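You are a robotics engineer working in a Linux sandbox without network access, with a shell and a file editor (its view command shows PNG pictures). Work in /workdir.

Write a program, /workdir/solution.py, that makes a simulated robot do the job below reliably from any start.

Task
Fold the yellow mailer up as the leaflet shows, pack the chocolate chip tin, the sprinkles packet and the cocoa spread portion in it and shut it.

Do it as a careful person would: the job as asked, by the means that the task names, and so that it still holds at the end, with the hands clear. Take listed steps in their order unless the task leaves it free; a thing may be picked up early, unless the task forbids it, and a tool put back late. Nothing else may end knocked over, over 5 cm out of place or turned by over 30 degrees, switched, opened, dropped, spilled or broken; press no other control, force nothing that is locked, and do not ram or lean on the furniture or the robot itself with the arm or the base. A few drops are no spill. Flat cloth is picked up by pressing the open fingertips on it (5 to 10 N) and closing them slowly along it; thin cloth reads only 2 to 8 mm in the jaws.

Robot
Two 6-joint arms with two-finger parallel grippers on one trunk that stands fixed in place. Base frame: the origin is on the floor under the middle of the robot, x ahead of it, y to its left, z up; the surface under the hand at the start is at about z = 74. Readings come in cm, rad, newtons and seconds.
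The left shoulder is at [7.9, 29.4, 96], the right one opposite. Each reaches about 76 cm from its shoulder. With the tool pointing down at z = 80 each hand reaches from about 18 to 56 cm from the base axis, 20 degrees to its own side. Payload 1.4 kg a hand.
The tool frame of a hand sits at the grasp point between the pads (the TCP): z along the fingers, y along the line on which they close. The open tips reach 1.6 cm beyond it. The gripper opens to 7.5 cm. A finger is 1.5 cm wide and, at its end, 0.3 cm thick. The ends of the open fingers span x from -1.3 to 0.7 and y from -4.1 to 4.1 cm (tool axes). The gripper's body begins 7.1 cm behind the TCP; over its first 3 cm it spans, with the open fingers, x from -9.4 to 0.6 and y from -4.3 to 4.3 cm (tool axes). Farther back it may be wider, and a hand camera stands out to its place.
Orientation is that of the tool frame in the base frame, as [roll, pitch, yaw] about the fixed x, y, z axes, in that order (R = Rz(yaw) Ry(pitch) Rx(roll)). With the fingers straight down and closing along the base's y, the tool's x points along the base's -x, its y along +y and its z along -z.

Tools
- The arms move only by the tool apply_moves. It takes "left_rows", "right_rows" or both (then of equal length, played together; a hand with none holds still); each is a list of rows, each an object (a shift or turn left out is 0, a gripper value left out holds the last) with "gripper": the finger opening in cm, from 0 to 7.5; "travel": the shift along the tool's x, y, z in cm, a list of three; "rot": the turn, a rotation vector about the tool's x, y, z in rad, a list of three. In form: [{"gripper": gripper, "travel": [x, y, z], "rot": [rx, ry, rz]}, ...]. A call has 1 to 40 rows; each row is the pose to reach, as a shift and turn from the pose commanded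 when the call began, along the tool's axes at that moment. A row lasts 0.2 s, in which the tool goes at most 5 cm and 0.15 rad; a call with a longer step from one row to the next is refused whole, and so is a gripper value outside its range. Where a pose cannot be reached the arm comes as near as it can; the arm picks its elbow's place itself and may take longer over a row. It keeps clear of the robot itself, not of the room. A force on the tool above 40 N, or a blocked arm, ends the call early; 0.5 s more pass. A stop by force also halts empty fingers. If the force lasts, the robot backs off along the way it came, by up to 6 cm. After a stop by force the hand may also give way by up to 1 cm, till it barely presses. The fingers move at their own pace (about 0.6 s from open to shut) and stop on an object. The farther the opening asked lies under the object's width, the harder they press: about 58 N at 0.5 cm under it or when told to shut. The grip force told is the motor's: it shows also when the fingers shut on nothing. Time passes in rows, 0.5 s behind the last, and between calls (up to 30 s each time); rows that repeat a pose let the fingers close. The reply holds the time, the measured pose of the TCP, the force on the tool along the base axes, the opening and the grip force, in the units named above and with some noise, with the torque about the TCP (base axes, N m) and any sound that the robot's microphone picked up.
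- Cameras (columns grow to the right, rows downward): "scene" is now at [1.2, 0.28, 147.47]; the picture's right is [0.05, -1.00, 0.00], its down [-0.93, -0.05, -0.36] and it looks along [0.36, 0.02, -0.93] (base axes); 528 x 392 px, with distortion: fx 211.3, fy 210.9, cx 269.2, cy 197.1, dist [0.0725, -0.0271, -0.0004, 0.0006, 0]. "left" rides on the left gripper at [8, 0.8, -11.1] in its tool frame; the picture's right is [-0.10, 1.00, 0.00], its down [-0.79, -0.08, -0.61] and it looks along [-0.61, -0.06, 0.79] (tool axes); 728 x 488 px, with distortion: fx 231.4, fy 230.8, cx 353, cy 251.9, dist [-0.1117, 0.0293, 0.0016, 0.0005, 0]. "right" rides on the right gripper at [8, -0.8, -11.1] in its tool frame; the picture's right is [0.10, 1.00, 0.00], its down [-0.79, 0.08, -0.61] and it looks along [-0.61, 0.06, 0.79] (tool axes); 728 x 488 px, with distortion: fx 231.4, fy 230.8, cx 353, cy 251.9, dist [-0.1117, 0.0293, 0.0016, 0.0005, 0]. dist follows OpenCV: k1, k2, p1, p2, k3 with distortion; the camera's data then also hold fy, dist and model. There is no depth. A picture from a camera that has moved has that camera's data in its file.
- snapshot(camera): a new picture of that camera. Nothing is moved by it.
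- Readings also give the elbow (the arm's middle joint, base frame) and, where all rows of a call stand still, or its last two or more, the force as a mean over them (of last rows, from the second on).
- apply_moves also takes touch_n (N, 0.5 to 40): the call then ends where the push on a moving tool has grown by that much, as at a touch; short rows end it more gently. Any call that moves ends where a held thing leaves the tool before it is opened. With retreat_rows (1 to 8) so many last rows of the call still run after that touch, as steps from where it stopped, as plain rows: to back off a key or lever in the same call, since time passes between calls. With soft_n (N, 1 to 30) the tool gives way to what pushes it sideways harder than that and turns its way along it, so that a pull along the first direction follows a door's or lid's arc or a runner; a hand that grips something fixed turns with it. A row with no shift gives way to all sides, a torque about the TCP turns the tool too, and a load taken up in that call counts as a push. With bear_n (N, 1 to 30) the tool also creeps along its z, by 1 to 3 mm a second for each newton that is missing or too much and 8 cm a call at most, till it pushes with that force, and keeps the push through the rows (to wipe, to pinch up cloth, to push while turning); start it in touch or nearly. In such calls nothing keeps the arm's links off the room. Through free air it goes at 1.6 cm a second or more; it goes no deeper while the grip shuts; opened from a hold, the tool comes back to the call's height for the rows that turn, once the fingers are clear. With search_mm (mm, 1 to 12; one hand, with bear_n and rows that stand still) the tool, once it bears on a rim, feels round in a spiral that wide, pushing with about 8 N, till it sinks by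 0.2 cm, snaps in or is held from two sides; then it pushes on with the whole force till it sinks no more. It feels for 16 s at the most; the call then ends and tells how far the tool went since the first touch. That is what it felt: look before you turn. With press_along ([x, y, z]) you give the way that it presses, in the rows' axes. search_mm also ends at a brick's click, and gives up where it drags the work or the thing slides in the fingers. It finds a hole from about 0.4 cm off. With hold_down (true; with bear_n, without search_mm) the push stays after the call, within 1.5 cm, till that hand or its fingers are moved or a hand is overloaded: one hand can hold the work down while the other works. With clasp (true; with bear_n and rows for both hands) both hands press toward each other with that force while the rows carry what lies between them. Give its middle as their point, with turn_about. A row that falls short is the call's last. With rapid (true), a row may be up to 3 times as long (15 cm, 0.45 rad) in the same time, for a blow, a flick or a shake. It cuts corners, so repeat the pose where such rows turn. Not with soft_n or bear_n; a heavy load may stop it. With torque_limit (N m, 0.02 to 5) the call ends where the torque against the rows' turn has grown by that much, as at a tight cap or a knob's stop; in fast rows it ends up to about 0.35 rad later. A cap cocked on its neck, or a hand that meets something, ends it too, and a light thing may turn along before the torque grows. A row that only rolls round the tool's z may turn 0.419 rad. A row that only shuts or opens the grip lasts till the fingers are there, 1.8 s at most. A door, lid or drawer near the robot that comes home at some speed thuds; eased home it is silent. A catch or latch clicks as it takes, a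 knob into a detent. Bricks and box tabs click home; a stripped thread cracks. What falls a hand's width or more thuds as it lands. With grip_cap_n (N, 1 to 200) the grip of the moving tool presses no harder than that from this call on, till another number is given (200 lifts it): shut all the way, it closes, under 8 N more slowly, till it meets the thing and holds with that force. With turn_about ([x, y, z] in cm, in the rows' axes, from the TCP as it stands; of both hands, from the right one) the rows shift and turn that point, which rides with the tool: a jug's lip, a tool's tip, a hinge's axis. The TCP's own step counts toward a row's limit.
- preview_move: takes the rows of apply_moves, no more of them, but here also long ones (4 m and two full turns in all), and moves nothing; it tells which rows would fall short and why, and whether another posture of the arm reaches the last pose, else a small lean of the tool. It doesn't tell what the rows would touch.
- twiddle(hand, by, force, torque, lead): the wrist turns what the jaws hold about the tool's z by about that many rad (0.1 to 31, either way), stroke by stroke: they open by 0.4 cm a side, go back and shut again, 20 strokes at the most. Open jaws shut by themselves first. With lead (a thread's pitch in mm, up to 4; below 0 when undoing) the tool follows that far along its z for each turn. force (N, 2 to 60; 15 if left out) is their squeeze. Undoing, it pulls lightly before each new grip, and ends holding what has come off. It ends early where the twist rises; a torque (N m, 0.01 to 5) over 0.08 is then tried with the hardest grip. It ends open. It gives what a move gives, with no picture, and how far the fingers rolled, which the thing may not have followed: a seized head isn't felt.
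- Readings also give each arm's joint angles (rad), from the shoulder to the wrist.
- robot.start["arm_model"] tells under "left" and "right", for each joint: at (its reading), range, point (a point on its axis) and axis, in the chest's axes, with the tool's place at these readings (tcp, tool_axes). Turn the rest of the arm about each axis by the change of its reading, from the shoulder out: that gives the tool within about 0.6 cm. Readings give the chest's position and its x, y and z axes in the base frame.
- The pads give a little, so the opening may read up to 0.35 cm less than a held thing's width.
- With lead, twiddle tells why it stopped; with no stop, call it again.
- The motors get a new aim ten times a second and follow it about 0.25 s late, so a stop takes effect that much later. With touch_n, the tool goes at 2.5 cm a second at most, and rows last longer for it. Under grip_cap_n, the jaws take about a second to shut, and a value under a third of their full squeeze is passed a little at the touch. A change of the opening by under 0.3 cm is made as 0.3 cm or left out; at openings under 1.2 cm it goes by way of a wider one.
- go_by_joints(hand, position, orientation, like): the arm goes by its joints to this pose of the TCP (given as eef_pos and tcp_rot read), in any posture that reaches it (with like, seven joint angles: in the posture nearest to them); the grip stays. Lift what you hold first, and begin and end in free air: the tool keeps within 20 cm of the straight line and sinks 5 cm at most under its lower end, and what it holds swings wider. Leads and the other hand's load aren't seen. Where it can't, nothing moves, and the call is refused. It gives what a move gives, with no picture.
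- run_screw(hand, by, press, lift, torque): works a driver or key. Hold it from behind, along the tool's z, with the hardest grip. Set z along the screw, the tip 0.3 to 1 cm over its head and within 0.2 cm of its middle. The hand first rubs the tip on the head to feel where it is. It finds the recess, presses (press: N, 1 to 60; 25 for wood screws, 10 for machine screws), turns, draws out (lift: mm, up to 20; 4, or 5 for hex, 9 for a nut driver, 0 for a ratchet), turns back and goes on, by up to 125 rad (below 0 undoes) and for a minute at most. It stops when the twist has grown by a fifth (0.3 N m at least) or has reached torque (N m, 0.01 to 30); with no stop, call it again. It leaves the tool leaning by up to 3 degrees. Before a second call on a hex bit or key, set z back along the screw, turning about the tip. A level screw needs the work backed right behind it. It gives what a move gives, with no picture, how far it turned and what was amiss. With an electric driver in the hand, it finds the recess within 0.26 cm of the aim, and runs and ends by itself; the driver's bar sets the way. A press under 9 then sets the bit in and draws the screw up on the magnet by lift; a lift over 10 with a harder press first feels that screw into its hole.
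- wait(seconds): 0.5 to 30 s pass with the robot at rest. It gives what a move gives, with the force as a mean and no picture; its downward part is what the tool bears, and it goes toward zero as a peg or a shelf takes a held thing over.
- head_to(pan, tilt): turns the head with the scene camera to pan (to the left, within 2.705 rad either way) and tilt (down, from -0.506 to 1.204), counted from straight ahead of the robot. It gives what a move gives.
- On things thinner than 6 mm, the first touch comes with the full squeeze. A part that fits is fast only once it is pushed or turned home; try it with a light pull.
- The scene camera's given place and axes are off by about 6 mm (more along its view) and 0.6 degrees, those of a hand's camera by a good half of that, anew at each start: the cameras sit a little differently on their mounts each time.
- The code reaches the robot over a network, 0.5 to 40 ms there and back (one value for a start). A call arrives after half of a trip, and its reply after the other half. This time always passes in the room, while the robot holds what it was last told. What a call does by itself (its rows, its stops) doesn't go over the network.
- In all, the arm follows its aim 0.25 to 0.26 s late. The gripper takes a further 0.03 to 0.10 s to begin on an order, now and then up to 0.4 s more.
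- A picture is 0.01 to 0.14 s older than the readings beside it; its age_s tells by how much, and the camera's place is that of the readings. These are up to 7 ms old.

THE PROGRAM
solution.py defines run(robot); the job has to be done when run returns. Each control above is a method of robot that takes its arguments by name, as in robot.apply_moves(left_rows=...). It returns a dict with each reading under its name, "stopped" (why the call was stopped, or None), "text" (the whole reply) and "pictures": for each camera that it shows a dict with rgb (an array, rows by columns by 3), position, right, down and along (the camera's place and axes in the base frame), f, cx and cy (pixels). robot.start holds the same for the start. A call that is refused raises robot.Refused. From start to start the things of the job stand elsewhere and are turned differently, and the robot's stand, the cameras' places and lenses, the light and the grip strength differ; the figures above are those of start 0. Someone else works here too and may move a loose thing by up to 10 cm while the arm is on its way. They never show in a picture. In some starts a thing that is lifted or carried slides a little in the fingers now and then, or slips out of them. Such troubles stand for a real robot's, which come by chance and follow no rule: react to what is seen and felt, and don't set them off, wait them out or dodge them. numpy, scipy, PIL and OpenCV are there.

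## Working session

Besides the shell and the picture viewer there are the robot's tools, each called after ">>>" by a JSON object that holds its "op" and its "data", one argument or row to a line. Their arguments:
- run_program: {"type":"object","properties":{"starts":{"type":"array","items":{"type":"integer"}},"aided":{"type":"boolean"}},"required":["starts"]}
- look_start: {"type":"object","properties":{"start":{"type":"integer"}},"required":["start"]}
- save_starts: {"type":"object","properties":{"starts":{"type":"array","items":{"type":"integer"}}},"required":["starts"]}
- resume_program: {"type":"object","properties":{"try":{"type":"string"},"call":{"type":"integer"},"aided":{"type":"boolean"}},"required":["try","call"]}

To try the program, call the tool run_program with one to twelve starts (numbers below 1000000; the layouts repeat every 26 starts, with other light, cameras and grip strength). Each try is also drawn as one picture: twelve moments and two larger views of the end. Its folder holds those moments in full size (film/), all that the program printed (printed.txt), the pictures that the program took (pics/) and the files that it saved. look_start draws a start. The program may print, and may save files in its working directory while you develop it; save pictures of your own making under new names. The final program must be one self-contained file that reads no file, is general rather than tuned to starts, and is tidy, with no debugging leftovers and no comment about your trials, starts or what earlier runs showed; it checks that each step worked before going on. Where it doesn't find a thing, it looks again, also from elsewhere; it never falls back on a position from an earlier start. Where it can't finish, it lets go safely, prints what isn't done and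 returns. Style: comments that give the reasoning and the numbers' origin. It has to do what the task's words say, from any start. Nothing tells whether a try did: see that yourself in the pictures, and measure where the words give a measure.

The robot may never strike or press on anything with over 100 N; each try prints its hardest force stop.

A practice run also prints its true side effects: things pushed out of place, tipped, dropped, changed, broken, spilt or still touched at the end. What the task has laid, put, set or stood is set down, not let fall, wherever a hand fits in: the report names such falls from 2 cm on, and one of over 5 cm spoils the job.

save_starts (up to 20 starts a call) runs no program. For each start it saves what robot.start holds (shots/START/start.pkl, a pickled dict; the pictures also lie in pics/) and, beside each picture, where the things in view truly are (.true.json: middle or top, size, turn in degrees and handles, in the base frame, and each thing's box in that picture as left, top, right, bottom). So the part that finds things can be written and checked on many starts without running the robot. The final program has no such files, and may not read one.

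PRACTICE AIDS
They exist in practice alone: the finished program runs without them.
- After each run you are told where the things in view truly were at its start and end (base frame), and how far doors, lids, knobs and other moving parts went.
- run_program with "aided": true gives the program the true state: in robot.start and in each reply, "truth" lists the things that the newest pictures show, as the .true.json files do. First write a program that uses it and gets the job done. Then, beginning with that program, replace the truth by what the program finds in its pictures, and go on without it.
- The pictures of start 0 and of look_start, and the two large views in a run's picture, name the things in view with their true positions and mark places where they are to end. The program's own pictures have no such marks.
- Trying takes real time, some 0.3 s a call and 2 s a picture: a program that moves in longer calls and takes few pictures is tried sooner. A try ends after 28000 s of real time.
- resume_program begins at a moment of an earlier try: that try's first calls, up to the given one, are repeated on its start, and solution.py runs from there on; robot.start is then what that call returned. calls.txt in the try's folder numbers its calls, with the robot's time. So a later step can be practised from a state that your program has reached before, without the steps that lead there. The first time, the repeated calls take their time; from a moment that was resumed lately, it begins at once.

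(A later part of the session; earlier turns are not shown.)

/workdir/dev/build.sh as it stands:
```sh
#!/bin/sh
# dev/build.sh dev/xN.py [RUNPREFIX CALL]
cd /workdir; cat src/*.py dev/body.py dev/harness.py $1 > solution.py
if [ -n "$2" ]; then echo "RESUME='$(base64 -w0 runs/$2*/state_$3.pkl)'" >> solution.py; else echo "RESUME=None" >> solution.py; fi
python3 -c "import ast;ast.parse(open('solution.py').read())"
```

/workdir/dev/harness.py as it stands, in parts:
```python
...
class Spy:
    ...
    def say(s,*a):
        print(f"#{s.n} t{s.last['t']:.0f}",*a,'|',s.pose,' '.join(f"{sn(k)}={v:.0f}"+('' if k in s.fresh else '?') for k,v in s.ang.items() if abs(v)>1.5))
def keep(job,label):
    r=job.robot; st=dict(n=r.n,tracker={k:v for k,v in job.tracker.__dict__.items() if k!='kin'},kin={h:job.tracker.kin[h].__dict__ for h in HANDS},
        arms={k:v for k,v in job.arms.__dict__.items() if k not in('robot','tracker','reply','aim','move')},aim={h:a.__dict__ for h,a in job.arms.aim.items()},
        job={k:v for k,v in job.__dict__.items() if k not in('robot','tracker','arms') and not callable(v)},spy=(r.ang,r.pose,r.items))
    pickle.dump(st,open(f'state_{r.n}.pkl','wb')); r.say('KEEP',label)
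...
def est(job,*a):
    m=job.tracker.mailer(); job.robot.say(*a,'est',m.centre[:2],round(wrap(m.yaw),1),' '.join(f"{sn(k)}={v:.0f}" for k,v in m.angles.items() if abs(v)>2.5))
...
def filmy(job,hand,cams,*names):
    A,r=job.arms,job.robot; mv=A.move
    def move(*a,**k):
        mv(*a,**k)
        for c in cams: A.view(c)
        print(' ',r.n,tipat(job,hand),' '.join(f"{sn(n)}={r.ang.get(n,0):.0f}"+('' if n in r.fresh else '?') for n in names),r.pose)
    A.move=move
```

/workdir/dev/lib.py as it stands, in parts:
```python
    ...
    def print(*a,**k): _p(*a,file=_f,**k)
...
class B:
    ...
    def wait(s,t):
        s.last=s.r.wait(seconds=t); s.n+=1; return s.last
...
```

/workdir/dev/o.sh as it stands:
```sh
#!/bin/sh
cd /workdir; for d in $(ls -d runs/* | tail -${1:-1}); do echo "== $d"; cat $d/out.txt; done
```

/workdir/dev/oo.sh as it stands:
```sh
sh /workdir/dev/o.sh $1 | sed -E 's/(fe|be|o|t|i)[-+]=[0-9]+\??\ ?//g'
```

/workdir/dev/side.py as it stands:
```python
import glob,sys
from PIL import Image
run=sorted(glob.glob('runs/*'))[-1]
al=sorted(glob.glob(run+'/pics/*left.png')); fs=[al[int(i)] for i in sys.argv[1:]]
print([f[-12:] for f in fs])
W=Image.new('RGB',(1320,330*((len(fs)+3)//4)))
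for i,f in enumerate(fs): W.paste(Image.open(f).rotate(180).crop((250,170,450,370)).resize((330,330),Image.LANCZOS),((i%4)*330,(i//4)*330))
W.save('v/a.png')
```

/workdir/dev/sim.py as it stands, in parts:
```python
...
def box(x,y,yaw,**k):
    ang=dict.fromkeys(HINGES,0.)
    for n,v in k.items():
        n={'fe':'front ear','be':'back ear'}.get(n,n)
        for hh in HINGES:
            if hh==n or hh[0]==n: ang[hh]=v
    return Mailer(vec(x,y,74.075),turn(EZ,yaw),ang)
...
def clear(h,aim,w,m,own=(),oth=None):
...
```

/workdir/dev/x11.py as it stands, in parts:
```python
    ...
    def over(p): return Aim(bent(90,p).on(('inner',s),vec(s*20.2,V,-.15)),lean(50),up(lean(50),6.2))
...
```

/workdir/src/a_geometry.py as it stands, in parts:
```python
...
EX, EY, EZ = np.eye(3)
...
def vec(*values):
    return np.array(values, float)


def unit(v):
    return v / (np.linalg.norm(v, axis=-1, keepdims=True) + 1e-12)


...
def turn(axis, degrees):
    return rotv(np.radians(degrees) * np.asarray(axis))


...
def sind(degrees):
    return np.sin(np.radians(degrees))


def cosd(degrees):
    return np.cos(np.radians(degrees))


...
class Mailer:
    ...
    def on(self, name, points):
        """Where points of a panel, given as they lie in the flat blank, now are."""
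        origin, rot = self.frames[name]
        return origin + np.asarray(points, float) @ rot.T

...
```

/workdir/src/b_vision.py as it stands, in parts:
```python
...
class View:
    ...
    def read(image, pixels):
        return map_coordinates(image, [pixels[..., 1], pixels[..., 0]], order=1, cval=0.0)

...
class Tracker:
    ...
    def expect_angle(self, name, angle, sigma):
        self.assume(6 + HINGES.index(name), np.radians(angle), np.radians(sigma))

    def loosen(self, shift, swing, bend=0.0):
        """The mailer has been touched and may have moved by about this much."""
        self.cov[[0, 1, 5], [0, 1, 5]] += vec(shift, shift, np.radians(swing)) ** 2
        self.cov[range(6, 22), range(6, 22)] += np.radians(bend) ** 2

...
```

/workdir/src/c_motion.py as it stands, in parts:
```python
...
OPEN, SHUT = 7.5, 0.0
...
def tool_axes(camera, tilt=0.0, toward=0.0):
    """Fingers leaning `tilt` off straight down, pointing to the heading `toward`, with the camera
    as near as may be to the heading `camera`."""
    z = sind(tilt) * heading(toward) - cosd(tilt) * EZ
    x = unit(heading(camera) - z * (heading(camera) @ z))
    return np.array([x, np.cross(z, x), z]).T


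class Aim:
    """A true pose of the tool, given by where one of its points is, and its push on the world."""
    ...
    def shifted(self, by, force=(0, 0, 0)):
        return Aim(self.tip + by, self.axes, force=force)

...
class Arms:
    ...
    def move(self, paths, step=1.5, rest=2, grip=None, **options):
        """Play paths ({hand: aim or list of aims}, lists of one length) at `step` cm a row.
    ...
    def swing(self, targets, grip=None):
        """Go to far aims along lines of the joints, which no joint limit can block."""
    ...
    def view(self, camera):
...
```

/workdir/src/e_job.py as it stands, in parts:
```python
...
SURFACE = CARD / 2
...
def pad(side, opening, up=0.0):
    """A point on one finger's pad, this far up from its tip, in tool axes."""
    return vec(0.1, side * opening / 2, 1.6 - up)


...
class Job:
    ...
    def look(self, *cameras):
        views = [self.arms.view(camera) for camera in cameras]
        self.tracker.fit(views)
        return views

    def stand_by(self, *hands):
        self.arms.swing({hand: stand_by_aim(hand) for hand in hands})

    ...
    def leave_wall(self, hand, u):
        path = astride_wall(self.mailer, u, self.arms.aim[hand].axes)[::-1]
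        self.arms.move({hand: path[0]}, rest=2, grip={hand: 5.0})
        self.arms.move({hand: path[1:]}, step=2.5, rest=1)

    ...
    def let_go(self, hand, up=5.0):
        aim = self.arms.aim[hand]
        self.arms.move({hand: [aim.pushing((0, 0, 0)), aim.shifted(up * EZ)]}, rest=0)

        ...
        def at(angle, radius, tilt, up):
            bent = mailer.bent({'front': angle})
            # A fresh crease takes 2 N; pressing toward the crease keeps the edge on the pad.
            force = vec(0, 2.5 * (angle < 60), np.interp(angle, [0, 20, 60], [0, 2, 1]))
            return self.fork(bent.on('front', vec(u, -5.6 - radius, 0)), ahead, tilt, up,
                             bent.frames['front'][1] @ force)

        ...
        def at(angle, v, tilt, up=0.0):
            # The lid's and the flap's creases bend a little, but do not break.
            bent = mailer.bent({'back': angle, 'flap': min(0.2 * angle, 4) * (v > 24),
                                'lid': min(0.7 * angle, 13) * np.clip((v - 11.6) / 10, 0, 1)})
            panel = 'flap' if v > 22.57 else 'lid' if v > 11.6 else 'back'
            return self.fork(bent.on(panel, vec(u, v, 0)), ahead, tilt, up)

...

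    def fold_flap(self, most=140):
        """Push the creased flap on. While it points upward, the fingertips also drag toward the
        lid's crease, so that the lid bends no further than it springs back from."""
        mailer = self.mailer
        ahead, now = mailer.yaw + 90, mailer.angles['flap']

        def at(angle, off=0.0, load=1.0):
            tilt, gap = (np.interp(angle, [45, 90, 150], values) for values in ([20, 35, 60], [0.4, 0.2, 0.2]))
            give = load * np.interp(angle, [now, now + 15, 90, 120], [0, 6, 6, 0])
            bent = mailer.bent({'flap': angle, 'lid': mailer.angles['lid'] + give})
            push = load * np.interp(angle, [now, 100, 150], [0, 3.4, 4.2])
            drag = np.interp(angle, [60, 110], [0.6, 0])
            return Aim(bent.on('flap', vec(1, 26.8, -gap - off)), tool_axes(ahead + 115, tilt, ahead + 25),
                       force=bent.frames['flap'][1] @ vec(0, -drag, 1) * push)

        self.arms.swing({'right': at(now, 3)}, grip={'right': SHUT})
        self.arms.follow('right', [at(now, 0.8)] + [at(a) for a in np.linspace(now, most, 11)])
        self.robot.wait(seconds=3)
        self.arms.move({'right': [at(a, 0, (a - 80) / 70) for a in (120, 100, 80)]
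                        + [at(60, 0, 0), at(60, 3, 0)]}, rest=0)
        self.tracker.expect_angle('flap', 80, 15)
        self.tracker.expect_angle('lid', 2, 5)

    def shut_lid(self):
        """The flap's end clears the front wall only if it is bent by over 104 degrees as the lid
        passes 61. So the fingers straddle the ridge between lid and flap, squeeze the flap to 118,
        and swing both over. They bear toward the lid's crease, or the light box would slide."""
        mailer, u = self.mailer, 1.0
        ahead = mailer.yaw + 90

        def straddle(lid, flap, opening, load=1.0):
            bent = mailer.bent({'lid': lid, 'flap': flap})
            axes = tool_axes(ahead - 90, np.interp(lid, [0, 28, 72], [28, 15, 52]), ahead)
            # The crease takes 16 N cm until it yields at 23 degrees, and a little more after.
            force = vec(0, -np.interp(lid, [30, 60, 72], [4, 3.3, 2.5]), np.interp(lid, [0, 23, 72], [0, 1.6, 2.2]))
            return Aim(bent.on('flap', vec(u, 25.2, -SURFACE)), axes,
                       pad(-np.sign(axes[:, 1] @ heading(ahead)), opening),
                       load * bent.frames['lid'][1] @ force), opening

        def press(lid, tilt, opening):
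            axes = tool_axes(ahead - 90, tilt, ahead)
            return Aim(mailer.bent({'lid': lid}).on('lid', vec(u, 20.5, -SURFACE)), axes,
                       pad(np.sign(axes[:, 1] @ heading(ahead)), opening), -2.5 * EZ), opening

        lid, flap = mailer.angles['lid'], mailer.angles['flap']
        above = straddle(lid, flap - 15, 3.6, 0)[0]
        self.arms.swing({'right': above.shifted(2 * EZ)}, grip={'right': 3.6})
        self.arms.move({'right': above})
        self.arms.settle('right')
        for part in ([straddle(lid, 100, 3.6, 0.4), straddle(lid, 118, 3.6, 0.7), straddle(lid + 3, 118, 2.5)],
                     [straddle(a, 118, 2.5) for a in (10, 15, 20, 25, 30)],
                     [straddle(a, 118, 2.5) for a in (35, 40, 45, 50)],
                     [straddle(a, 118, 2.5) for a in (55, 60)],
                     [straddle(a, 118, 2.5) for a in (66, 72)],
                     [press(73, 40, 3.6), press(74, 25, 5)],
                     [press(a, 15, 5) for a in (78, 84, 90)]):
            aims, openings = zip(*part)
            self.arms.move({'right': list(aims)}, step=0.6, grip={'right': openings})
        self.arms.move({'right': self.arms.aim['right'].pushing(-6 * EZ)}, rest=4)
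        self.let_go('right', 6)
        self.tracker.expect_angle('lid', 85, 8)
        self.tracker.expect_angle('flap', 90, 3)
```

```bash
cd /workdir && python3 - <<'E'
s=open('src/e_job.py').read()
i=s.index('    def shut_lid(self):')
s=s[:i]+'''    def shut_lid(self):
        """The flap's end clears the front wall only if it is bent by over 104 degrees as the lid
        passes 61, and a push on it would shove the box. So the fingers straddle the ridge between
        lid and flap, squeeze them together, and swing both over."""
        mailer, u, reach = self.mailer, 1.0, 2.8
        along = mailer.axes[:, 0]

        def straddle(lid, flap, down, behind=0.0):
            bent = mailer.bent({'lid': lid, 'flap': flap})
            depth = reach * (0.2 * sind(flap) - cosd(flap)) if behind else 2.5
            near = bent.on('flap', vec(u, 22.57 + reach, -SURFACE))
            far = bent.on('lid', vec(u, 22.57 - depth, -SURFACE - behind))
            across = unit(near - far)
            axes = np.array([along, across, np.cross(along, across)]).T @ turn(EY, -46 + lid / 5)
            return Aim((near + far) / 2, axes, force=-down * EZ), np.linalg.norm(near - far)

        def press(lid, tilt, opening, down=2.5):
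            axes = turn(along, tilt) @ mailer.axes @ turn(EX, 180) @ turn(EY, -30)
            return Aim(mailer.bent({'lid': lid}).on('lid', vec(u, 20.1, -0.3)), axes,
                       pad(-1, opening), -down * EZ), opening

        def go(*steps):
            aims, openings = zip(*steps)
            self.arms.move({'right': list(aims)}, step=0.6, grip={'right': openings})

        lid, flap = mailer.angles['lid'], mailer.angles['flap']
        above, opening = straddle(lid, flap - 15, 0, 1.0)
        self.arms.swing({'right': above.shifted(2 * EZ)}, grip={'right': opening})
        go(*(straddle(lid, a, np.interp(a, [flap, 120, 140], [0, 3.5, 2]), np.interp(a, [115, 140], [1, 0]))
             for a in np.linspace(flap - 15, 140, 8)))
        go(straddle(lid, 146, 0))
        for part in ((5, 10, 15, 20, 25, 30), (35, 40, 45, 50), (55, 60), (66, 72)):
            go(*(straddle(a, 146, np.interp(a, [0, 10, 25, 50], [0, 3, 3, 2.2])) for a in part))
        go(*(straddle(72, a, 2.2) for a in (135, 120, 105)))
        go(press(73, 30, 4.5), press(74, 20, 6))
        go(*(press(a, 15, 6) for a in (78, 84, 90)))
        go(press(90, 15, 6, 6))
        go(press(90, 15, 6, 12))
        self.let_go('right', 6)
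        self.tracker.expect_angle('lid', 85, 8)
        self.tracker.expect_angle('flap', 90, 3)
'''
open('src/e_job.py','w').write(s)
E
cat > dev/x21.py <<'E'
def trial(job):
    A,T,r=job.arms,job.tracker,job.robot
    filmy(job,'right',['left'],'lid','flap',('wing',1),('wing',-1))
    job.shut_lid(); del A.move; r.wait(seconds=5); A.view('scene'); r.say('after'); job.stand_by('right'); job.look('scene','left'); est(job); keep(job,'shut')
E
sh dev/build.sh dev/x21.py 063 326
```

```text
(no output)
```

>>> {"op": "resume_program", "data": {
  "try": "runs/063_start6",
  "call": 326,
  "aided": true
}}

```text
start 6: the program ran to its end; ended at 687 s after 31 calls; force stops 0; side effects: none; picture: runs/064_start6/film.png
truly, at the start (base frame, cm): yellow mailer middle [46.2, 19.1, 74.1], turned -93.0 degrees; chocolate chip tin middle [41.1, -17.7, 75.1], turned -37.0 degrees; yellow mailer inside top [46.6, 19.1, 74.2], turned -93.0 degrees; sprinkles packet middle [53.4, -8.6, 75.0], turned 103.0 degrees; cocoa spread portion middle [54.7, 49.7, 74.9], turned 1.0 degrees; yellow mailer right front ear middle [37.1, 7.8, 74.1], turned to -0.0 degrees (shut 90.0, open 0.0); yellow mailer left front ear middle [38.5, 31.4, 74.1], turned to -0.0 degrees (shut 90.0, open 0.0); yellow mailer right inner wall middle [45.1, 0.1, 74.1], turned to 0.0 degrees (shut 90.0, open 0.0); yellow mailer right wall top middle [45.3, 3.3, 74.1], turned to 0.0 degrees (shut 90.0, open 0.0); yellow mailer front wall middle [37.7, 19.6, 74.1], turned to 0.0 degrees (shut 90.0, open 0.0); yellow mailer right outer wall middle [45.5, 6.5, 74.1], turned to -0.0 degrees (shut 90.0, open 0.0); yellow mailer left outer wall middle [47.0, 31.7, 74.1], turned to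 -0.0 degrees (shut 90.0, open 0.0); yellow mailer left wall top middle [47.1, 34.9, 74.1], turned to 0.0 degrees (shut 90.0, open 0.0); yellow mailer left inner wall middle [47.3, 38.1, 74.1], turned to 0.0 degrees (shut 90.0, open 0.0); yellow mailer left back ear middle [55.3, 30.4, 74.1], turned to 0.0 degrees (shut 90.0, open 0.0); yellow mailer right back ear middle [54.0, 6.8, 74.1], turned to 0.0 degrees (shut 90.0, open 0.0)
truly, at the end (base frame, cm): yellow mailer middle [39.7, 2.5, 74.1], turned -96.0 degrees; chocolate chip tin middle [38.0, -24.7, 75.1], turned -66.0 degrees; sprinkles packet middle [48.1, -27.7, 75.0], turned -169.0 degrees; cocoa spread portion middle [54.7, 49.7, 74.9], turned 1.0 degrees; yellow mailer left wall top middle [40.6, 11.8, 80.1], turned to 84.4 degrees (shut 90.0, open 0.0); yellow mailer left lid wing middle [40.0, 11.2, 79.8], turned to 90.2 degrees (shut 90.0, open 0.0); yellow mailer left outer wall middle [40.6, 12.0, 77.1], turned to 89.6 degrees (shut 90.0, open 0.0); yellow mailer lid middle [40.0, 2.4, 81.9], turned to 70.3 degrees (shut 90.0, open 0.0); yellow mailer tuck flap middle [34.6, 3.0, 80.9], turned to 102.7 degrees (shut 90.0, open 0.0); yellow mailer front wall middle [34.1, 3.0, 77.1], turned to 89.3 degrees (shut 90.0, open 0.0); yellow mailer right lid wing middle [38.3, -6.0, 79.8], turned to 94.4 degrees (shut 90.0, open 0.0); yellow mailer right wall top middle [38.8, -6.9, 80.1], turned to 93.2 degrees (shut 90.0, open 0.0); yellow mailer right outer wall middle [38.8, -7.1, 77.1], turned to 89.6 degrees (shut 90.0, open 0.0); hand tracker middle [70.8, -50.5, 80.2], turned -90.0 degrees; red tracker dock middle [70.8, -50.5, 76.9], turned -90.0 degrees
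truly, parts that move: yellow mailer right front ear turns from 90 (shut) to 0 (open) degrees: -0 at the start, -4.8 to 153.4 on the way, 89.5 at the end; yellow mailer left front ear turns from 90 (shut) to 0 (open) degrees: -0 at the start, -4.8 to 142.6 on the way, 89.5 at the end; yellow mailer right inner wall turns from 90 (shut) to 0 (open) degrees: 0 at the start, 0 to 98.5 on the way, 86.6 at the end; yellow mailer right wall top turns from 90 (shut) to 0 (open) degrees: 0 at the start, -0.2 to 102.9 on the way, 93.2 at the end; yellow mailer front wall turns from 90 (shut) to 0 (open) degrees: 0 at the start, 0 to 140.1 on the way, 89.3 at the end; yellow mailer right outer wall turns from 90 (shut) to 0 (open) degrees: -0 at the start, -0.1 to 90.4 on the way, 89.6 at the end; yellow mailer left outer wall turns from 90 (shut) to 0 (open) degrees: -0 at the start, -0.1 to 90.4 on the way, 89.6 at the end; yellow mailer left wall top turns from 90 (shut) to 0 (open) degrees: 0 at the start, 0 to 91 on the way, 84.4 at the end
```

```bash
cd /workdir && sh dev/oo.sh && python3 dev/side.py 0 1 2 3 4 5 6 7 8 9 11 12
```

```text
== runs/064_start6
  328 r uvz [ 0.87  4.83 19.87] err [ 0.04  0.13 -0.07] F [-2  0  0] w 3.6 lid=0 flap=81 w+=94 w-=90 ([42.2, 2.8, 74.1], -93.0, 0)
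   moved 329 ['go', 'move', 'move'] ([41.6, 2.9, 74.1], -94.0, 0)
  330 r uvz [ 1.22  4.2  14.29] err [-0.45 -0.19 -0.38] F [-5 -2  1] w 2.01 lid=1 flap=149 w+=94 w-=90 ([41.6, 2.9, 74.1], -94.0, 0)
  332 r uvz [ 1.03  4.48 14.26] err [-0.27 -0.02 -0.31] F [4 1 2] w 1.62 lid=1 flap=155 w+=94 w-=90 ([41.9, 2.8, 74.1], -94.0, 0)
  334 r uvz [ 1.16  0.7  12.95] err [ 0.12 -0.16 -0.07] F [2 0 1] w 1.65 lid=23 flap=156 w+=94 w-=90 ([41.6, 2.7, 74.1], -94.0, 0)
  336 r uvz [ 1.19 -1.94 10.42] err [-0.42 -0.16 -0.46] F [1 0 3] w 1.65 lid=49 flap=156 w+=94 w-=90 ([41.4, 2.6, 74.1], -94.0, 0)
  338 r uvz [ 1.23 -2.7   8.81] err [-0.44 -0.21 -0.76] F [0 1 3] w 1.65 lid=62 flap=156 w+=94 w-=90 ([41.4, 2.6, 74.1], -94.0, 0)
  340 r uvz [ 1.19 -3.2   7.07] err [-0.37 -0.17 -0.8 ] F [1 0 3] w 1.65 lid=75 flap=156 w+=94 w-=90 ([41.3, 2.5, 74.1], -94.0, 0)
  342 r uvz [ 1.41 -4.01  7.12] err [-0.25 -0.39 -0.47] F [0 1 0] w 3.37 lid=73 flap=125 w+=94 w-=90 ([41.0, 2.5, 74.1], -95.0, 0)
   moved 343 ['go', 'move', 'move'] ([39.8, 2.5, 74.1], -95.0, 0)
  344 r uvz [ 1.4  -5.47  7.13] err [-0.14 -0.39 -0.43] F [-1 -1  2] w 6.01 lid=70 flap=103 w+=94 w-=90 ([39.8, 2.5, 74.1], -95.0, 0)
  346 r uvz [ 1.36 -6.03  5.26] err [-0.22 -0.35 -0.22] F [0 0 4] w 6.01 lid=91 flap=94 w+=94 w-=90 ([39.7, 2.4, 74.1], -96.0, 0)
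  348 r uvz [ 1.37 -6.01  5.23] err [-0.2  -0.36 -0.24] F [0 1 6] w 6.01 lid=91 flap=94 w+=94 w-=90 ([39.7, 2.4, 74.1], -96.0, 0)
  350 r uvz [ 1.48 -5.92  5.2 ] err [-0.12 -0.47 -0.28] F [-2 -1 14] w 6.01 lid=91 flap=93 w+=94 w-=90 ([39.7, 2.4, 74.1], -96.0, 0)
  352 r uvz [ 1.08 -5.86 11.36] err [-0.03 -0.08 -0.12] F [ 0  0 -1] w 5.97 lid=70 flap=103 w+=94 w-=90 ([39.7, 2.5, 74.1], -96.0, 0)
#354 t682 after | ([39.7, 2.5, 74.1], -96.0, 0) front=89 back=91 w-=90 lid=70 w+=94 flap=103
#357 t687 est [42.22  2.57] -93.3 front=89 back=90 lid=77 flap=90 w+=95 w-=91 | ([39.7, 2.5, 74.1], -96.0, 0) front=89 back=91 w-=90 lid=70 w+=94 flap=103
#357 t687 KEEP shut | ([39.7, 2.5, 74.1], -96.0, 0) front=89 back=91 w-=90 lid=70 w+=94 flap=103
#357 t687 end | ([39.7, 2.5, 74.1], -96.0, 0) front=89 back=91 w-=90 lid=70 w+=94 flap=103
['371_left.png', '373_left.png', '375_left.png', '377_left.png', '379_left.png', '381_left.png', '383_left.png', '385_left.png', '387_left.png', '389_left.png', '393_left.png', '395_left.png']
```

View /workdir/v/a.png

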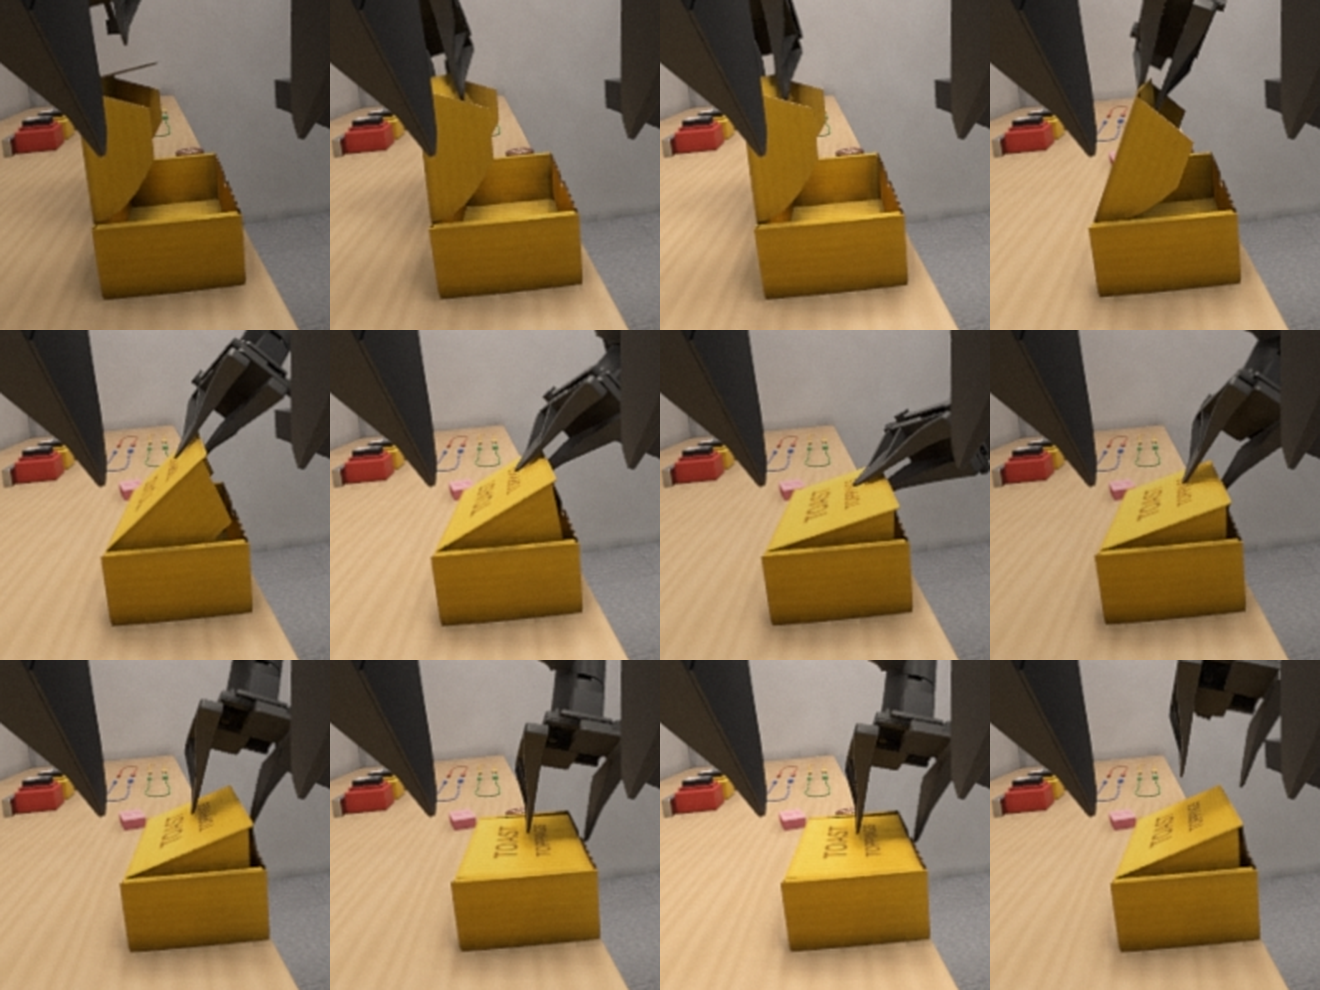

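```bash
cd /workdir
head -40 runs/063_start6/out.txt | sed -E 's/(fe|be|o|t|i)[-+]=[0-9]+\??\ ?//g' | cut -c1-170 | head -26; grep -c . runs/064_start6/printed.txt; tail -5 runs/064_start6/calls.txt
```

```text
   moved 279 ['crease_flap', 'turn_flap', 'move'] ([43.2, 2.7, 76.5], -93.0, 25)
#281 t593 held | ([43.2, 2.7, 76.5], -93.0, 25) front=90 back=89 w-=90 w+=94 flap=102
   moved 282 ['crease_flap', 'turn_flap', 'move'] ([42.2, 2.8, 74.3], -93.0, 0)
#285 t599 est [42.3   2.54] -93.4 front=89 back=90 flap=53 w+=92 w-=91 | ([42.1, 2.8, 74.3], -93.0, 0) front=90 back=89 w-=90 w+=94 flap=54
#285 t599 KEEP creased | ([42.1, 2.8, 74.3], -93.0, 0) front=90 back=89 w-=90 w+=94 flap=54
  288 r uvz [ 1.19  4.62 21.96] err [ 0.02 -0.19 -0.27] F [-3 -2 -1] w 0.0 lid=-1 flap=54 ([42.1, 2.8, 74.3], -93.0, 0)
  290 r uvz [ 1.15  3.33 20.55] err [ 0.09 -0.16  0.06] F [2 1 1] w 0.0 lid=-1 flap=54 ([42.1, 2.8, 74.3], -93.0, 0)
  292 r uvz [ 0.99  2.51 19.82] err [-0.23  0.02 -0.04] F [4 2 2] w 0.0 lid=-1 flap=54 ([42.1, 2.8, 74.3], -93.0, 0)
  294 r uvz [ 1.08  1.6  19.04] err [ 0.08 -0.09 -0.07] F [2 2 1] w 0.0 lid=3 flap=59 ([42.1, 2.8, 74.3], -93.0, 0)
  296 r uvz [ 1.11  0.79 18.18] err [ 0.1  -0.12 -0.12] F [2 1 1] w 0.0 lid=6 flap=66 ([42.1, 2.8, 74.2], -93.0, 0)
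  298 r uvz [ 1.18  0.56 17.43] err [ 0.03 -0.18 -0.2 ] F [2 1 1] w 0.0 lid=6 flap=76 ([42.1, 2.8, 74.2], -93.0, 0)
  300 r uvz [ 1.05  0.43 16.84] err [-0.04 -0.05 -0.11] F [2 2 2] w 0.0 lid=7 flap=86 ([42.1, 2.8, 74.2], -93.0, 0)
  302 r uvz [ 1.07  0.63 16.35] err [-0.12 -0.06 -0.08] F [1 1 1] w 0.0 lid=6 flap=95 ([42.1, 2.8, 74.2], -93.0, 0)
  304 r uvz [ 1.08  1.13 15.88] err [-0.05 -0.08 -0.05] F [1 2 2] w 0.0 lid=5 flap=107 ([42.1, 2.8, 74.2], -93.0, 0)
  306 r uvz [ 1.25  1.88 15.57] err [ 0.21 -0.27  0.12] F [1 1 2] w 0.0 lid=2 flap=114 ([42.1, 2.8, 74.2], -93.0, 0)
  308 r uvz [ 1.16  2.3  14.84] err [ 0.17 -0.17 -0.1 ] F [0 0 2] w 0.0 lid=2 flap=128 ([42.1, 2.8, 74.2], -93.0, 0)
  310 r uvz [ 1.02  2.77 14.4 ] err [ 0.31 -0.04 -0.01] F [0 0 4] w 0.0 lid=0 flap=135 ([42.2, 2.8, 74.2], -93.0, 0)
  312 r uvz [ 1.02  3.39 14.31] err [ 0.5  -0.05  0.39] F [0 0 2] w 0.0 lid=-2 flap=139 ([42.2, 2.8, 74.2], -93.0, 0)
#314 t624 held | ([42.2, 2.8, 74.2], -93.0, 0) front=90 back=89 w-=90 lid=-2 w+=94 flap=139
  316 r uvz [ 1.16  3.89 21.79] err [-0.09 -0.15 -0.23] F [-5 -3 -1] w 0.0 lid=0 flap=81 ([42.2, 2.8, 74.2], -93.0, 0)
#316 t626 fold_flap est [42.3   2.54] -93.4 front=89 back=90 flap=80 w+=92 w-=91 | ([42.2, 2.8, 74.2], -93.0, 0) front=90 back=89 w-=90 w+=94 flap=81
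#317 t626 est [42.35  2.61] -93.4 front=89 back=90 flap=79 w+=95 w-=91 | ([42.2, 2.8, 74.2], -93.0, 0) front=90 back=89 w-=90 w+=94 flap=81
#326 t647 est [42.22  2.57] -93.3 front=89 back=90 flap=80 w+=95 w-=91 | ([42.2, 2.8, 74.1], -93.0, 0) front=90 back=89 w-=90 w+=94 flap=81
#326 t647 KEEP flap | ([42.2, 2.8, 74.1], -93.0, 0) front=90 back=89 w-=90 w+=94 flap=81
  328 r uvz [ 0.75  4.77 20.93] err [ 0.04  0.24 -0.06] F [-6 -5 -2] w 3.6 lid=0 flap=81 w+=94 w-=90 ([42.2, 2.8, 74.1], -93.0, 0)
  330 r uvz [ 0.94  4.57 18.75] err [-0.17  0.07 -0.24] F [4 2 1] w 3.6 lid=0 flap=81 w+=94 w-=90 ([42.2, 2.8, 74.1], -93.0, 0)
0
353 682.5 s wait
354 682.5 s snapshot
355 686.9 s apply_moves
356 686.9 s snapshot
357 686.9 s snapshot
```

```bash
cd /workdir && cat > /tmp/t1.py <<'E'
exec(open('dev/sim.py').read())
for x,y in((42,3),(42,-2),(45,0),(45,-3),(46.5,0)):
  m=box(x,y,-91,front=90,back=90,fe=90,be=90,outer=90,rim=90,inner=90,wing=90,flap=81)
  for slant,tilt in((46,-14),(52,-14),(52,-22),(58,-22),(58,-30)):
    out=[]
    for lid,f,up in[(0,45,1.5),(0,54,0),(6,90,0),(tilt+32,113,0)]:
        b=m.bent({'lid':lid,'flap':f}); r=3.5
        w=r*sind(f)/cosd(tilt-lid)+1
        R=turn(m.axes[:,0],tilt)@m.axes@turn(EX,180)@turn(EY,-slant)
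        aim=Aim(b.on('flap',vec(1,22.57+r,-.075))+up*EZ,R,vec(.6,w/2,1.6))
        room,best=clear('right',aim,w,b,('lid','flap'))
        out.append(f"{room:.2f}/{best[0]}")
    print(x,y,slant,tilt,R[:,2].round(2),out)
E
python3 /tmp/t1.py
```

```text
42 3 46 -14 [-0.16  0.72 -0.67] ['0.06/6.0', '0.28/5.0', '0.53/3.1', '0.68/2.1']
42 3 52 -14 [-0.14  0.79 -0.6 ] ['0.45/5.5', '0.54/4.4', '0.66/2.6', '0.66/1.4']
42 3 52 -22 [-0.22  0.79 -0.57] ['-0.02/5.5', '0.19/3.7', '0.51/3.0', '0.58/1.4']
42 3 58 -22 [-0.18  0.85 -0.49] ['0.46/5.0', '0.51/3.1', '0.51/2.4', '0.51/0.7']
42 3 58 -30 [-0.25  0.85 -0.46] ['0.01/3.8', '0.20/3.0', '0.45/1.4', '0.45/0.7']
42 -2 46 -14 [-0.16  0.72 -0.67] ['0.21/6.0', '0.31/5.0', '0.48/3.1', '0.62/2.1']
42 -2 52 -14 [-0.14  0.79 -0.6 ] ['0.37/5.5', '0.46/4.4', '0.61/2.6', '0.63/1.4']
42 -2 52 -22 [-0.22  0.79 -0.57] ['0.11/5.5', '0.22/3.7', '0.40/3.0', '0.48/1.4']
42 -2 58 -22 [-0.18  0.85 -0.49] ['0.32/5.0', '0.40/3.1', '0.49/2.4', '0.49/0.7']
42 -2 58 -30 [-0.25  0.85 -0.46] ['0.05/3.8', '0.16/3.0', '0.36/1.4', '0.34/0.7']
45 0 46 -14 [-0.16  0.72 -0.67] ['-0.40/5.5', '-0.17/4.9', '0.34/3.1', '0.52/2.1']
45 0 52 -14 [-0.14  0.79 -0.6 ] ['-0.01/5.5', '0.20/4.4', '0.52/2.6', '0.63/1.4']
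45 0 52 -22 [-0.22  0.79 -0.57] ['-0.56/4.7', '-0.35/3.6', '0.16/3.0', '0.33/1.4']
45 0 58 -22 [-0.18  0.85 -0.49] ['-0.12/5.0', '0.08/3.1', '0.48/2.4', '0.49/0.7']
45 0 58 -30 [-0.25  0.85 -0.46] ['-0.63/3.7', '-0.44/1.8', '0.06/1.4', '-0.08/0.7']
45 -3 46 -14 [-0.16  0.72 -0.67] ['-0.27/5.8', '-0.05/5.0', '0.32/3.1', '0.48/2.1']
45 -3 52 -14 [-0.14  0.79 -0.6 ] ['0.07/5.5', '0.27/4.4', '0.46/2.6', '0.61/1.4']
45 -3 52 -22 [-0.22  0.79 -0.57] ['-0.49/4.8', '-0.28/3.7', '0.20/3.0', '0.29/1.4']
45 -3 58 -22 [-0.18  0.85 -0.49] ['-0.10/5.0', '0.10/3.1', '0.38/2.4', '0.46/0.7']
45 -3 58 -30 [-0.25  0.85 -0.46] ['-0.62/3.7', '-0.43/1.9', '0.07/1.4', '-0.07/0.7']
46.5 0 46 -14 [-0.16  0.72 -0.67] ['-0.72/4.8', '-0.50/4.1', '0.03/3.1', '0.44/2.1']
46.5 0 52 -14 [-0.14  0.79 -0.6 ] ['-0.33/5.1', '-0.12/4.4', '0.39/2.6', '0.60/1.4']
46.5 0 52 -22 [-0.22  0.79 -0.57] ['-0.91/3.8', '-0.70/3.3', '-0.18/3.0', '0.00/1.4']
46.5 0 58 -22 [-0.18  0.85 -0.49] ['-0.46/4.4', '-0.26/3.0', '0.24/2.4', '0.41/0.7']
46.5 0 58 -30 [-0.25  0.85 -0.46] ['-0.99/3.0', '-0.80/1.8', '-0.29/1.4', '-0.44/0.7']
```

```bash
cd /workdir && python3 - <<'E'
s=open('src/e_job.py').read()
i=s.index('    def fold_flap(self')
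s=s[:i]+'''    def shut_lid(self, flap=112):
        """The flap's end clears the front wall only if it is bent by over 104 degrees as the lid
        passes 61, and a push on it would shove the box. So the fingers straddle the ridge between
        lid and flap, squeeze them together, and swing both over. The flap is bent no further than
        it must be, because its spring against the front wall is what keeps the lid shut."""
        mailer, u, reach = self.mailer, 1.0, 3.5
        along = mailer.axes[:, 0]

        def axes_at(tilt):
            return turn(along, tilt) @ mailer.axes @ turn(EX, 180) @ turn(EY, -48)

        def straddle(lid, angle, tilt, spare, push, lean=0.0):
            opening = reach * sind(angle) / cosd(tilt - lid) + spare
            near = mailer.bent({'lid': lid, 'flap': angle}).on('flap', vec(u, 22.57 + reach, -SURFACE))
            return Aim(near, axes_at(tilt), vec(0.6, opening / 2, 1.6), turn(along, lean) @ EZ * -push), opening

        def press(lid, tilt, opening, push=2.5):
            far = mailer.bent({'lid': lid}).on('lid', vec(u, 22.57 - reach, -0.2))
            return Aim(far, axes_at(tilt), vec(0.6, -opening / 2, 1.6), turn(along, 10) @ EZ * -push), opening

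        def go(*steps):
            aims, openings = zip(*steps)
            self.arms.move({'right': list(aims)}, step=0.6, grip={'right': openings})

        lid, now = mailer.angles['lid'], mailer.angles['flap']
        above, opening = straddle(lid, now - 12, 10, 1.5, 0)
        self.arms.swing({'right': above.shifted(2 * EZ)}, grip={'right': opening})
        go((above, opening), straddle(lid, now, 10, 1.5, 0), straddle(5, 77, 0, 1.5, 2.2, 8))
        go(straddle(7, 90, -7, 1.3, 3.3, 15), straddle(9, 100, -13, 1.2, 4, 20))
        go(straddle(12, flap - 4, -18, 1, 4.5, 20))
        go(straddle(14, flap, -18, 0.15, 4, 12))
        for part in ((20, 25, 30), (35, 40, 45, 50), (55, 60), (66, 70)):
            go(*(straddle(a, flap, a - 32, 0.15, np.interp(a, [25, 50], [3, 1.6])) for a in part))
        go(press(72, 30, 4.7), press(75, 22, 6))
        go(*(press(a, 15, 6) for a in (80, 85, 90)))
        go(press(90, 15, 6, 8))
        self.robot.wait(seconds=12)
        self.let_go('right', 6)
        self.tracker.expect_angle('lid', 85, 8)
        self.tracker.expect_angle('flap', 90, 3)
'''
open('src/e_job.py','w').write(s)
E
cat > dev/x21.py <<'E'
def trial(job):
    A,T,r=job.arms,job.tracker,job.robot
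    job.stand_by('right'); job.leave_wall('left',-5); job.stand_by('left')
    m=job.mailer; A.move({'left':Aim(m.at(-28,-1,18),tool_axes(m.yaw+180,45,m.yaw))},step=3,grip={'left':OPEN}); A.move({'left':Aim(m.at(-22,-1,15),tool_axes(m.yaw+180,45,m.yaw))})
    T.loosen(.3,1); job.look('scene','left','right'); est(job); keep(job,'flap')
    filmy(job,'right',['left'],'lid','flap',('wing',1),('wing',-1))
    job.shut_lid(); del A.move; r.wait(seconds=30); A.view('scene'); r.say('after'); r.wait(seconds=30); job.stand_by('right'); job.look('scene','left'); est(job); keep(job,'shut')
E
sh dev/build.sh dev/x21.py 063 285
```

```text
(no output)
```

>>> {"op": "resume_program", "data": {
  "try": "runs/063_start6",
  "call": 285,
  "aided": true
}}

```text
start 6: the program ran to its end; ended at 733 s after 42 calls; force stops 0; side effects: none; picture: runs/065_start6/film.png
truly, at the start (base frame, cm): yellow mailer middle [46.2, 19.1, 74.1], turned -93.0 degrees; chocolate chip tin middle [41.1, -17.7, 75.1], turned -37.0 degrees; yellow mailer inside top [46.6, 19.1, 74.2], turned -93.0 degrees; sprinkles packet middle [53.4, -8.6, 75.0], turned 103.0 degrees; cocoa spread portion middle [54.7, 49.7, 74.9], turned 1.0 degrees; yellow mailer right front ear middle [37.1, 7.8, 74.1], turned to -0.0 degrees (shut 90.0, open 0.0); yellow mailer left front ear middle [38.5, 31.4, 74.1], turned to -0.0 degrees (shut 90.0, open 0.0); yellow mailer right inner wall middle [45.1, 0.1, 74.1], turned to 0.0 degrees (shut 90.0, open 0.0); yellow mailer right wall top middle [45.3, 3.3, 74.1], turned to 0.0 degrees (shut 90.0, open 0.0); yellow mailer front wall middle [37.7, 19.6, 74.1], turned to 0.0 degrees (shut 90.0, open 0.0); yellow mailer right outer wall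 middle [45.5, 6.5, 74.1], turned to -0.0 degrees (shut 90.0, open 0.0); yellow mailer left outer wall middle [47.0, 31.7, 74.1], turned to -0.0 degrees (shut 90.0, open 0.0); yellow mailer left wall top middle [47.1, 34.9, 74.1], turned to 0.0 degrees (shut 90.0, open 0.0); yellow mailer left inner wall middle [47.3, 38.1, 74.1], turned to 0.0 degrees (shut 90.0, open 0.0); yellow mailer left back ear middle [55.3, 30.4, 74.1], turned to 0.0 degrees (shut 90.0, open 0.0); yellow mailer right back ear middle [54.0, 6.8, 74.1], turned to 0.0 degrees (shut 90.0, open 0.0)
truly, at the end (base frame, cm): yellow mailer middle [41.2, -12.8, 74.1], turned -133.0 degrees; chocolate chip tin middle [37.3, -25.9, 75.1], turned -72.0 degrees; yellow mailer inside top [41.5, -13.1, 74.2], turned -133.0 degrees; sprinkles packet middle [48.1, -27.7, 75.0], turned -169.0 degrees; cocoa spread portion middle [54.7, 49.7, 74.9], turned 1.0 degrees; yellow mailer right lid wing middle [36.1, -19.8, 84.1], turned to 94.3 degrees (shut 90.0, open 0.0); yellow mailer right wall top middle [34.8, -19.7, 80.1], turned to 93.1 degrees (shut 90.0, open 0.0); yellow mailer right outer wall middle [34.7, -19.9, 77.1], turned to 89.6 degrees (shut 90.0, open 0.0); yellow mailer right inner wall middle [35.0, -19.5, 77.1], turned to 86.5 degrees (shut 90.0, open 0.0); yellow mailer lid middle [43.5, -14.9, 85.0], turned to 27.5 degrees (shut 90.0, open 0.0); yellow mailer tuck flap middle [39.7, -11.5, 89.1], turned to 79.3 degrees (shut 90.0, open 0.0); yellow mailer back wall middle [45.3, -16.6, 77.1], turned to 90.0 degrees (shut 90.0, open 0.0); yellow mailer left wall top middle [47.6, -6.0, 80.1], turned to 84.3 degrees (shut 90.0, open 0.0); yellow mailer left lid wing middle [47.9, -7.1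, 84.1], turned to 90.1 degrees (shut 90.0, open 0.0); yellow mailer left outer wall middle [47.7, -5.8, 77.1], turned to 89.6 degrees (shut 90.0, open 0.0); yellow mailer left inner wall middle [47.4, -6.2, 77.2], turned to 94.9 degrees (shut 90.0, open 0.0)
truly, parts that move: yellow mailer right front ear turns from 90 (shut) to 0 (open) degrees: -0 at the start, -4.8 to 153.4 on the way, 89.5 at the end; yellow mailer left front ear turns from 90 (shut) to 0 (open) degrees: -0 at the start, -4.8 to 142.6 on the way, 89.5 at the end; yellow mailer right inner wall turns from 90 (shut) to 0 (open) degrees: 0 at the start, 0 to 98.5 on the way, 86.5 at the end; yellow mailer right wall top turns from 90 (shut) to 0 (open) degrees: 0 at the start, -0.2 to 102.9 on the way, 93.1 at the end; yellow mailer front wall turns from 90 (shut) to 0 (open) degrees: 0 at the start, 0 to 140.1 on the way, 90 at the end; yellow mailer right outer wall turns from 90 (shut) to 0 (open) degrees: -0 at the start, -0.1 to 90.4 on the way, 89.6 at the end; yellow mailer left outer wall turns from 90 (shut) to 0 (open) degrees: -0 at the start, -0.1 to 90.4 on the way, 89.6 at the end; yellow mailer left wall top turns from 90 (shut) to 0 (open) degrees: 0 at the start, 0 to 91 on the way, 84.3 at the end
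```

```bash
cd /workdir && sh dev/oo.sh && python3 dev/side.py 1 2 3 4 5 6 7 8
```

```text
== runs/065_start6
#294 t623 est [42.18  2.56] -93.1 front=89 back=90 flap=53 w+=91 w-=91 | ([42.1, 2.8, 74.1], -93.0, 0) front=90 back=89 w-=90 w+=94 flap=54
#294 t623 KEEP flap | ([42.1, 2.8, 74.1], -93.0, 0) front=90 back=89 w-=90 w+=94 flap=54
  296 r uvz [ 0.58  5.48 22.32] err [ 0.06  0.08 -0.09] F [-2  0  0] w 3.99 lid=-1 flap=54 w+=94 w-=90 ([42.1, 2.8, 74.1], -93.0, 0)
  298 r uvz [ 0.88  3.88 17.49] err [ 0.32 -0.23 -0.34] F [-2  0  2] w 5.02 lid=12 flap=70 w+=94 w-=90 ([42.1, 2.8, 74.1], -93.0, 0)
  300 r uvz [ 1.12  3.22 14.58] err [ 0.26 -0.47 -0.96] F [-4 -1  0] w 5.02 lid=6 flap=118 w+=94 w-=90 ([42.2, 2.8, 74.1], -93.0, 0)
  302 r uvz [ 1.2   3.06 13.23] err [ 0.45 -0.55 -1.39] F [-4  0  1] w 5.02 lid=6 flap=128 w+=94 w-=90 ([42.2, 2.8, 74.1], -93.0, 0)
   moved 303 ['go', 'move', 'move'] ([41.6, 2.7, 74.1], -93.0, 0)
  304 r uvz [ 1.17  2.7  13.03] err [ 0.68 -0.54 -1.33] F [4 2 2] w 4.03 lid=4 flap=136 w+=94 w-=90 ([41.6, 2.7, 74.1], -93.0, 0)
   moved 305 ['go', 'move', 'move'] ([39.4, 2.8, 74.1], -93.0, 0)
  306 r uvz [ 1.2  -0.07 12.25] err [ 0.08 -0.53 -0.79] F [3 1 1] w 3.96 lid=7 flap=139 w+=94 w-=90 ([39.4, 2.8, 74.1], -93.0, 0)
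   moved 307 ['go', 'move', 'move'] ([38.8, 3.3, 74.1], -95.0, 0)
  308 r uvz [ 0.72 -2.06 11.11] err [ 0.18 -0.06  0.45] F [2 0 3] w 3.96 lid=20 flap=138 w+=94 w-=90 ([38.8, 3.3, 74.1], -95.0, 0)
  310 r uvz [ 0.35 -2.54 10.37] err [0.4  0.29 1.14] F [-1  0  6] w 3.99 lid=30 flap=137 w+=94 w-=90 ([39.2, 3.5, 74.1], -96.0, 0)
   moved 311 ['go', 'move', 'move'] ([39.9, 3.6, 74.1], -94.0, 0)
  312 r uvz [ 0.23 -2.7   8.97] err [0.68 0.4  1.26] F [0 0 6] w 3.99 lid=44 flap=137 w+=94 w-=90 ([39.9, 3.6, 74.1], -94.0, 0)
   moved 313 ['go', 'move', 'move'] ([40.3, 3.5, 74.1], -91.0, 0)
  314 r uvz [ 0.21 -2.34  9.51] err [2.22 0.34 2.2 ] F [-2  0  4] w 5.91 lid=35 flap=102 w+=94 w-=90 ([40.3, 3.5, 74.1], -91.0, 0)
   moved 315 ['go', 'move', 'move'] ([40.8, 3.7, 75.6], -93.0, 15)
  316 r uvz [-0.16 -0.72  9.5 ] err [4.23 0.59 3.76] F [ 0 -1  9] w 5.94 lid=49 flap=100 w+=94 w-=90 ([40.8, 3.7, 75.6], -93.0, 15)
  318 r uvz [-0.03 -0.55  9.16] err [4.38 0.46 3.42] F [ 1  1 12] w 5.97 lid=53 flap=100 w+=94 w-=90 ([40.8, 3.7, 75.8], -92.0, 17)
   moved 320 ['let_go', 'move', 'move'] ([36.7, 2.9, 74.2], -91.0, 1)
  321 r uvz [ 0.92 -4.65 11.81] err [ 0.25 -0.27  0.07] F [-1  0 -1] w 5.81 lid=20 flap=94 w+=94 w-=90 ([36.7, 2.9, 74.2], -91.0, 1)
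#323 t696 after | ([37.1, 3.0, 74.2], -90.0, 1) front=90 back=90 w-=90 lid=21 w+=94 flap=85
   moved 325 ['stand_by', 'swing', 'move'] ([41.2, -12.8, 74.1], -133.0, 0)
#327 t733 est [42.18  2.56] -93.1 front=89 back=90 lid=74 flap=90 w+=91 w-=91 | ([41.2, -12.8, 74.1], -133.0, 0) front=90? back=90 w-=90 lid=28 w+=94 flap=79
#327 t733 KEEP shut | ([41.2, -12.8, 74.1], -133.0, 0) front=90? back=90 w-=90 lid=28 w+=94 flap=79
#327 t733 end | ([41.2, -12.8, 74.1], -133.0, 0) front=90? back=90 w-=90 lid=28 w+=94 flap=79
['338_left.png', '340_left.png', '342_left.png', '344_left.png', '346_left.png', '348_left.png', '350_left.png', '352_left.png']
```

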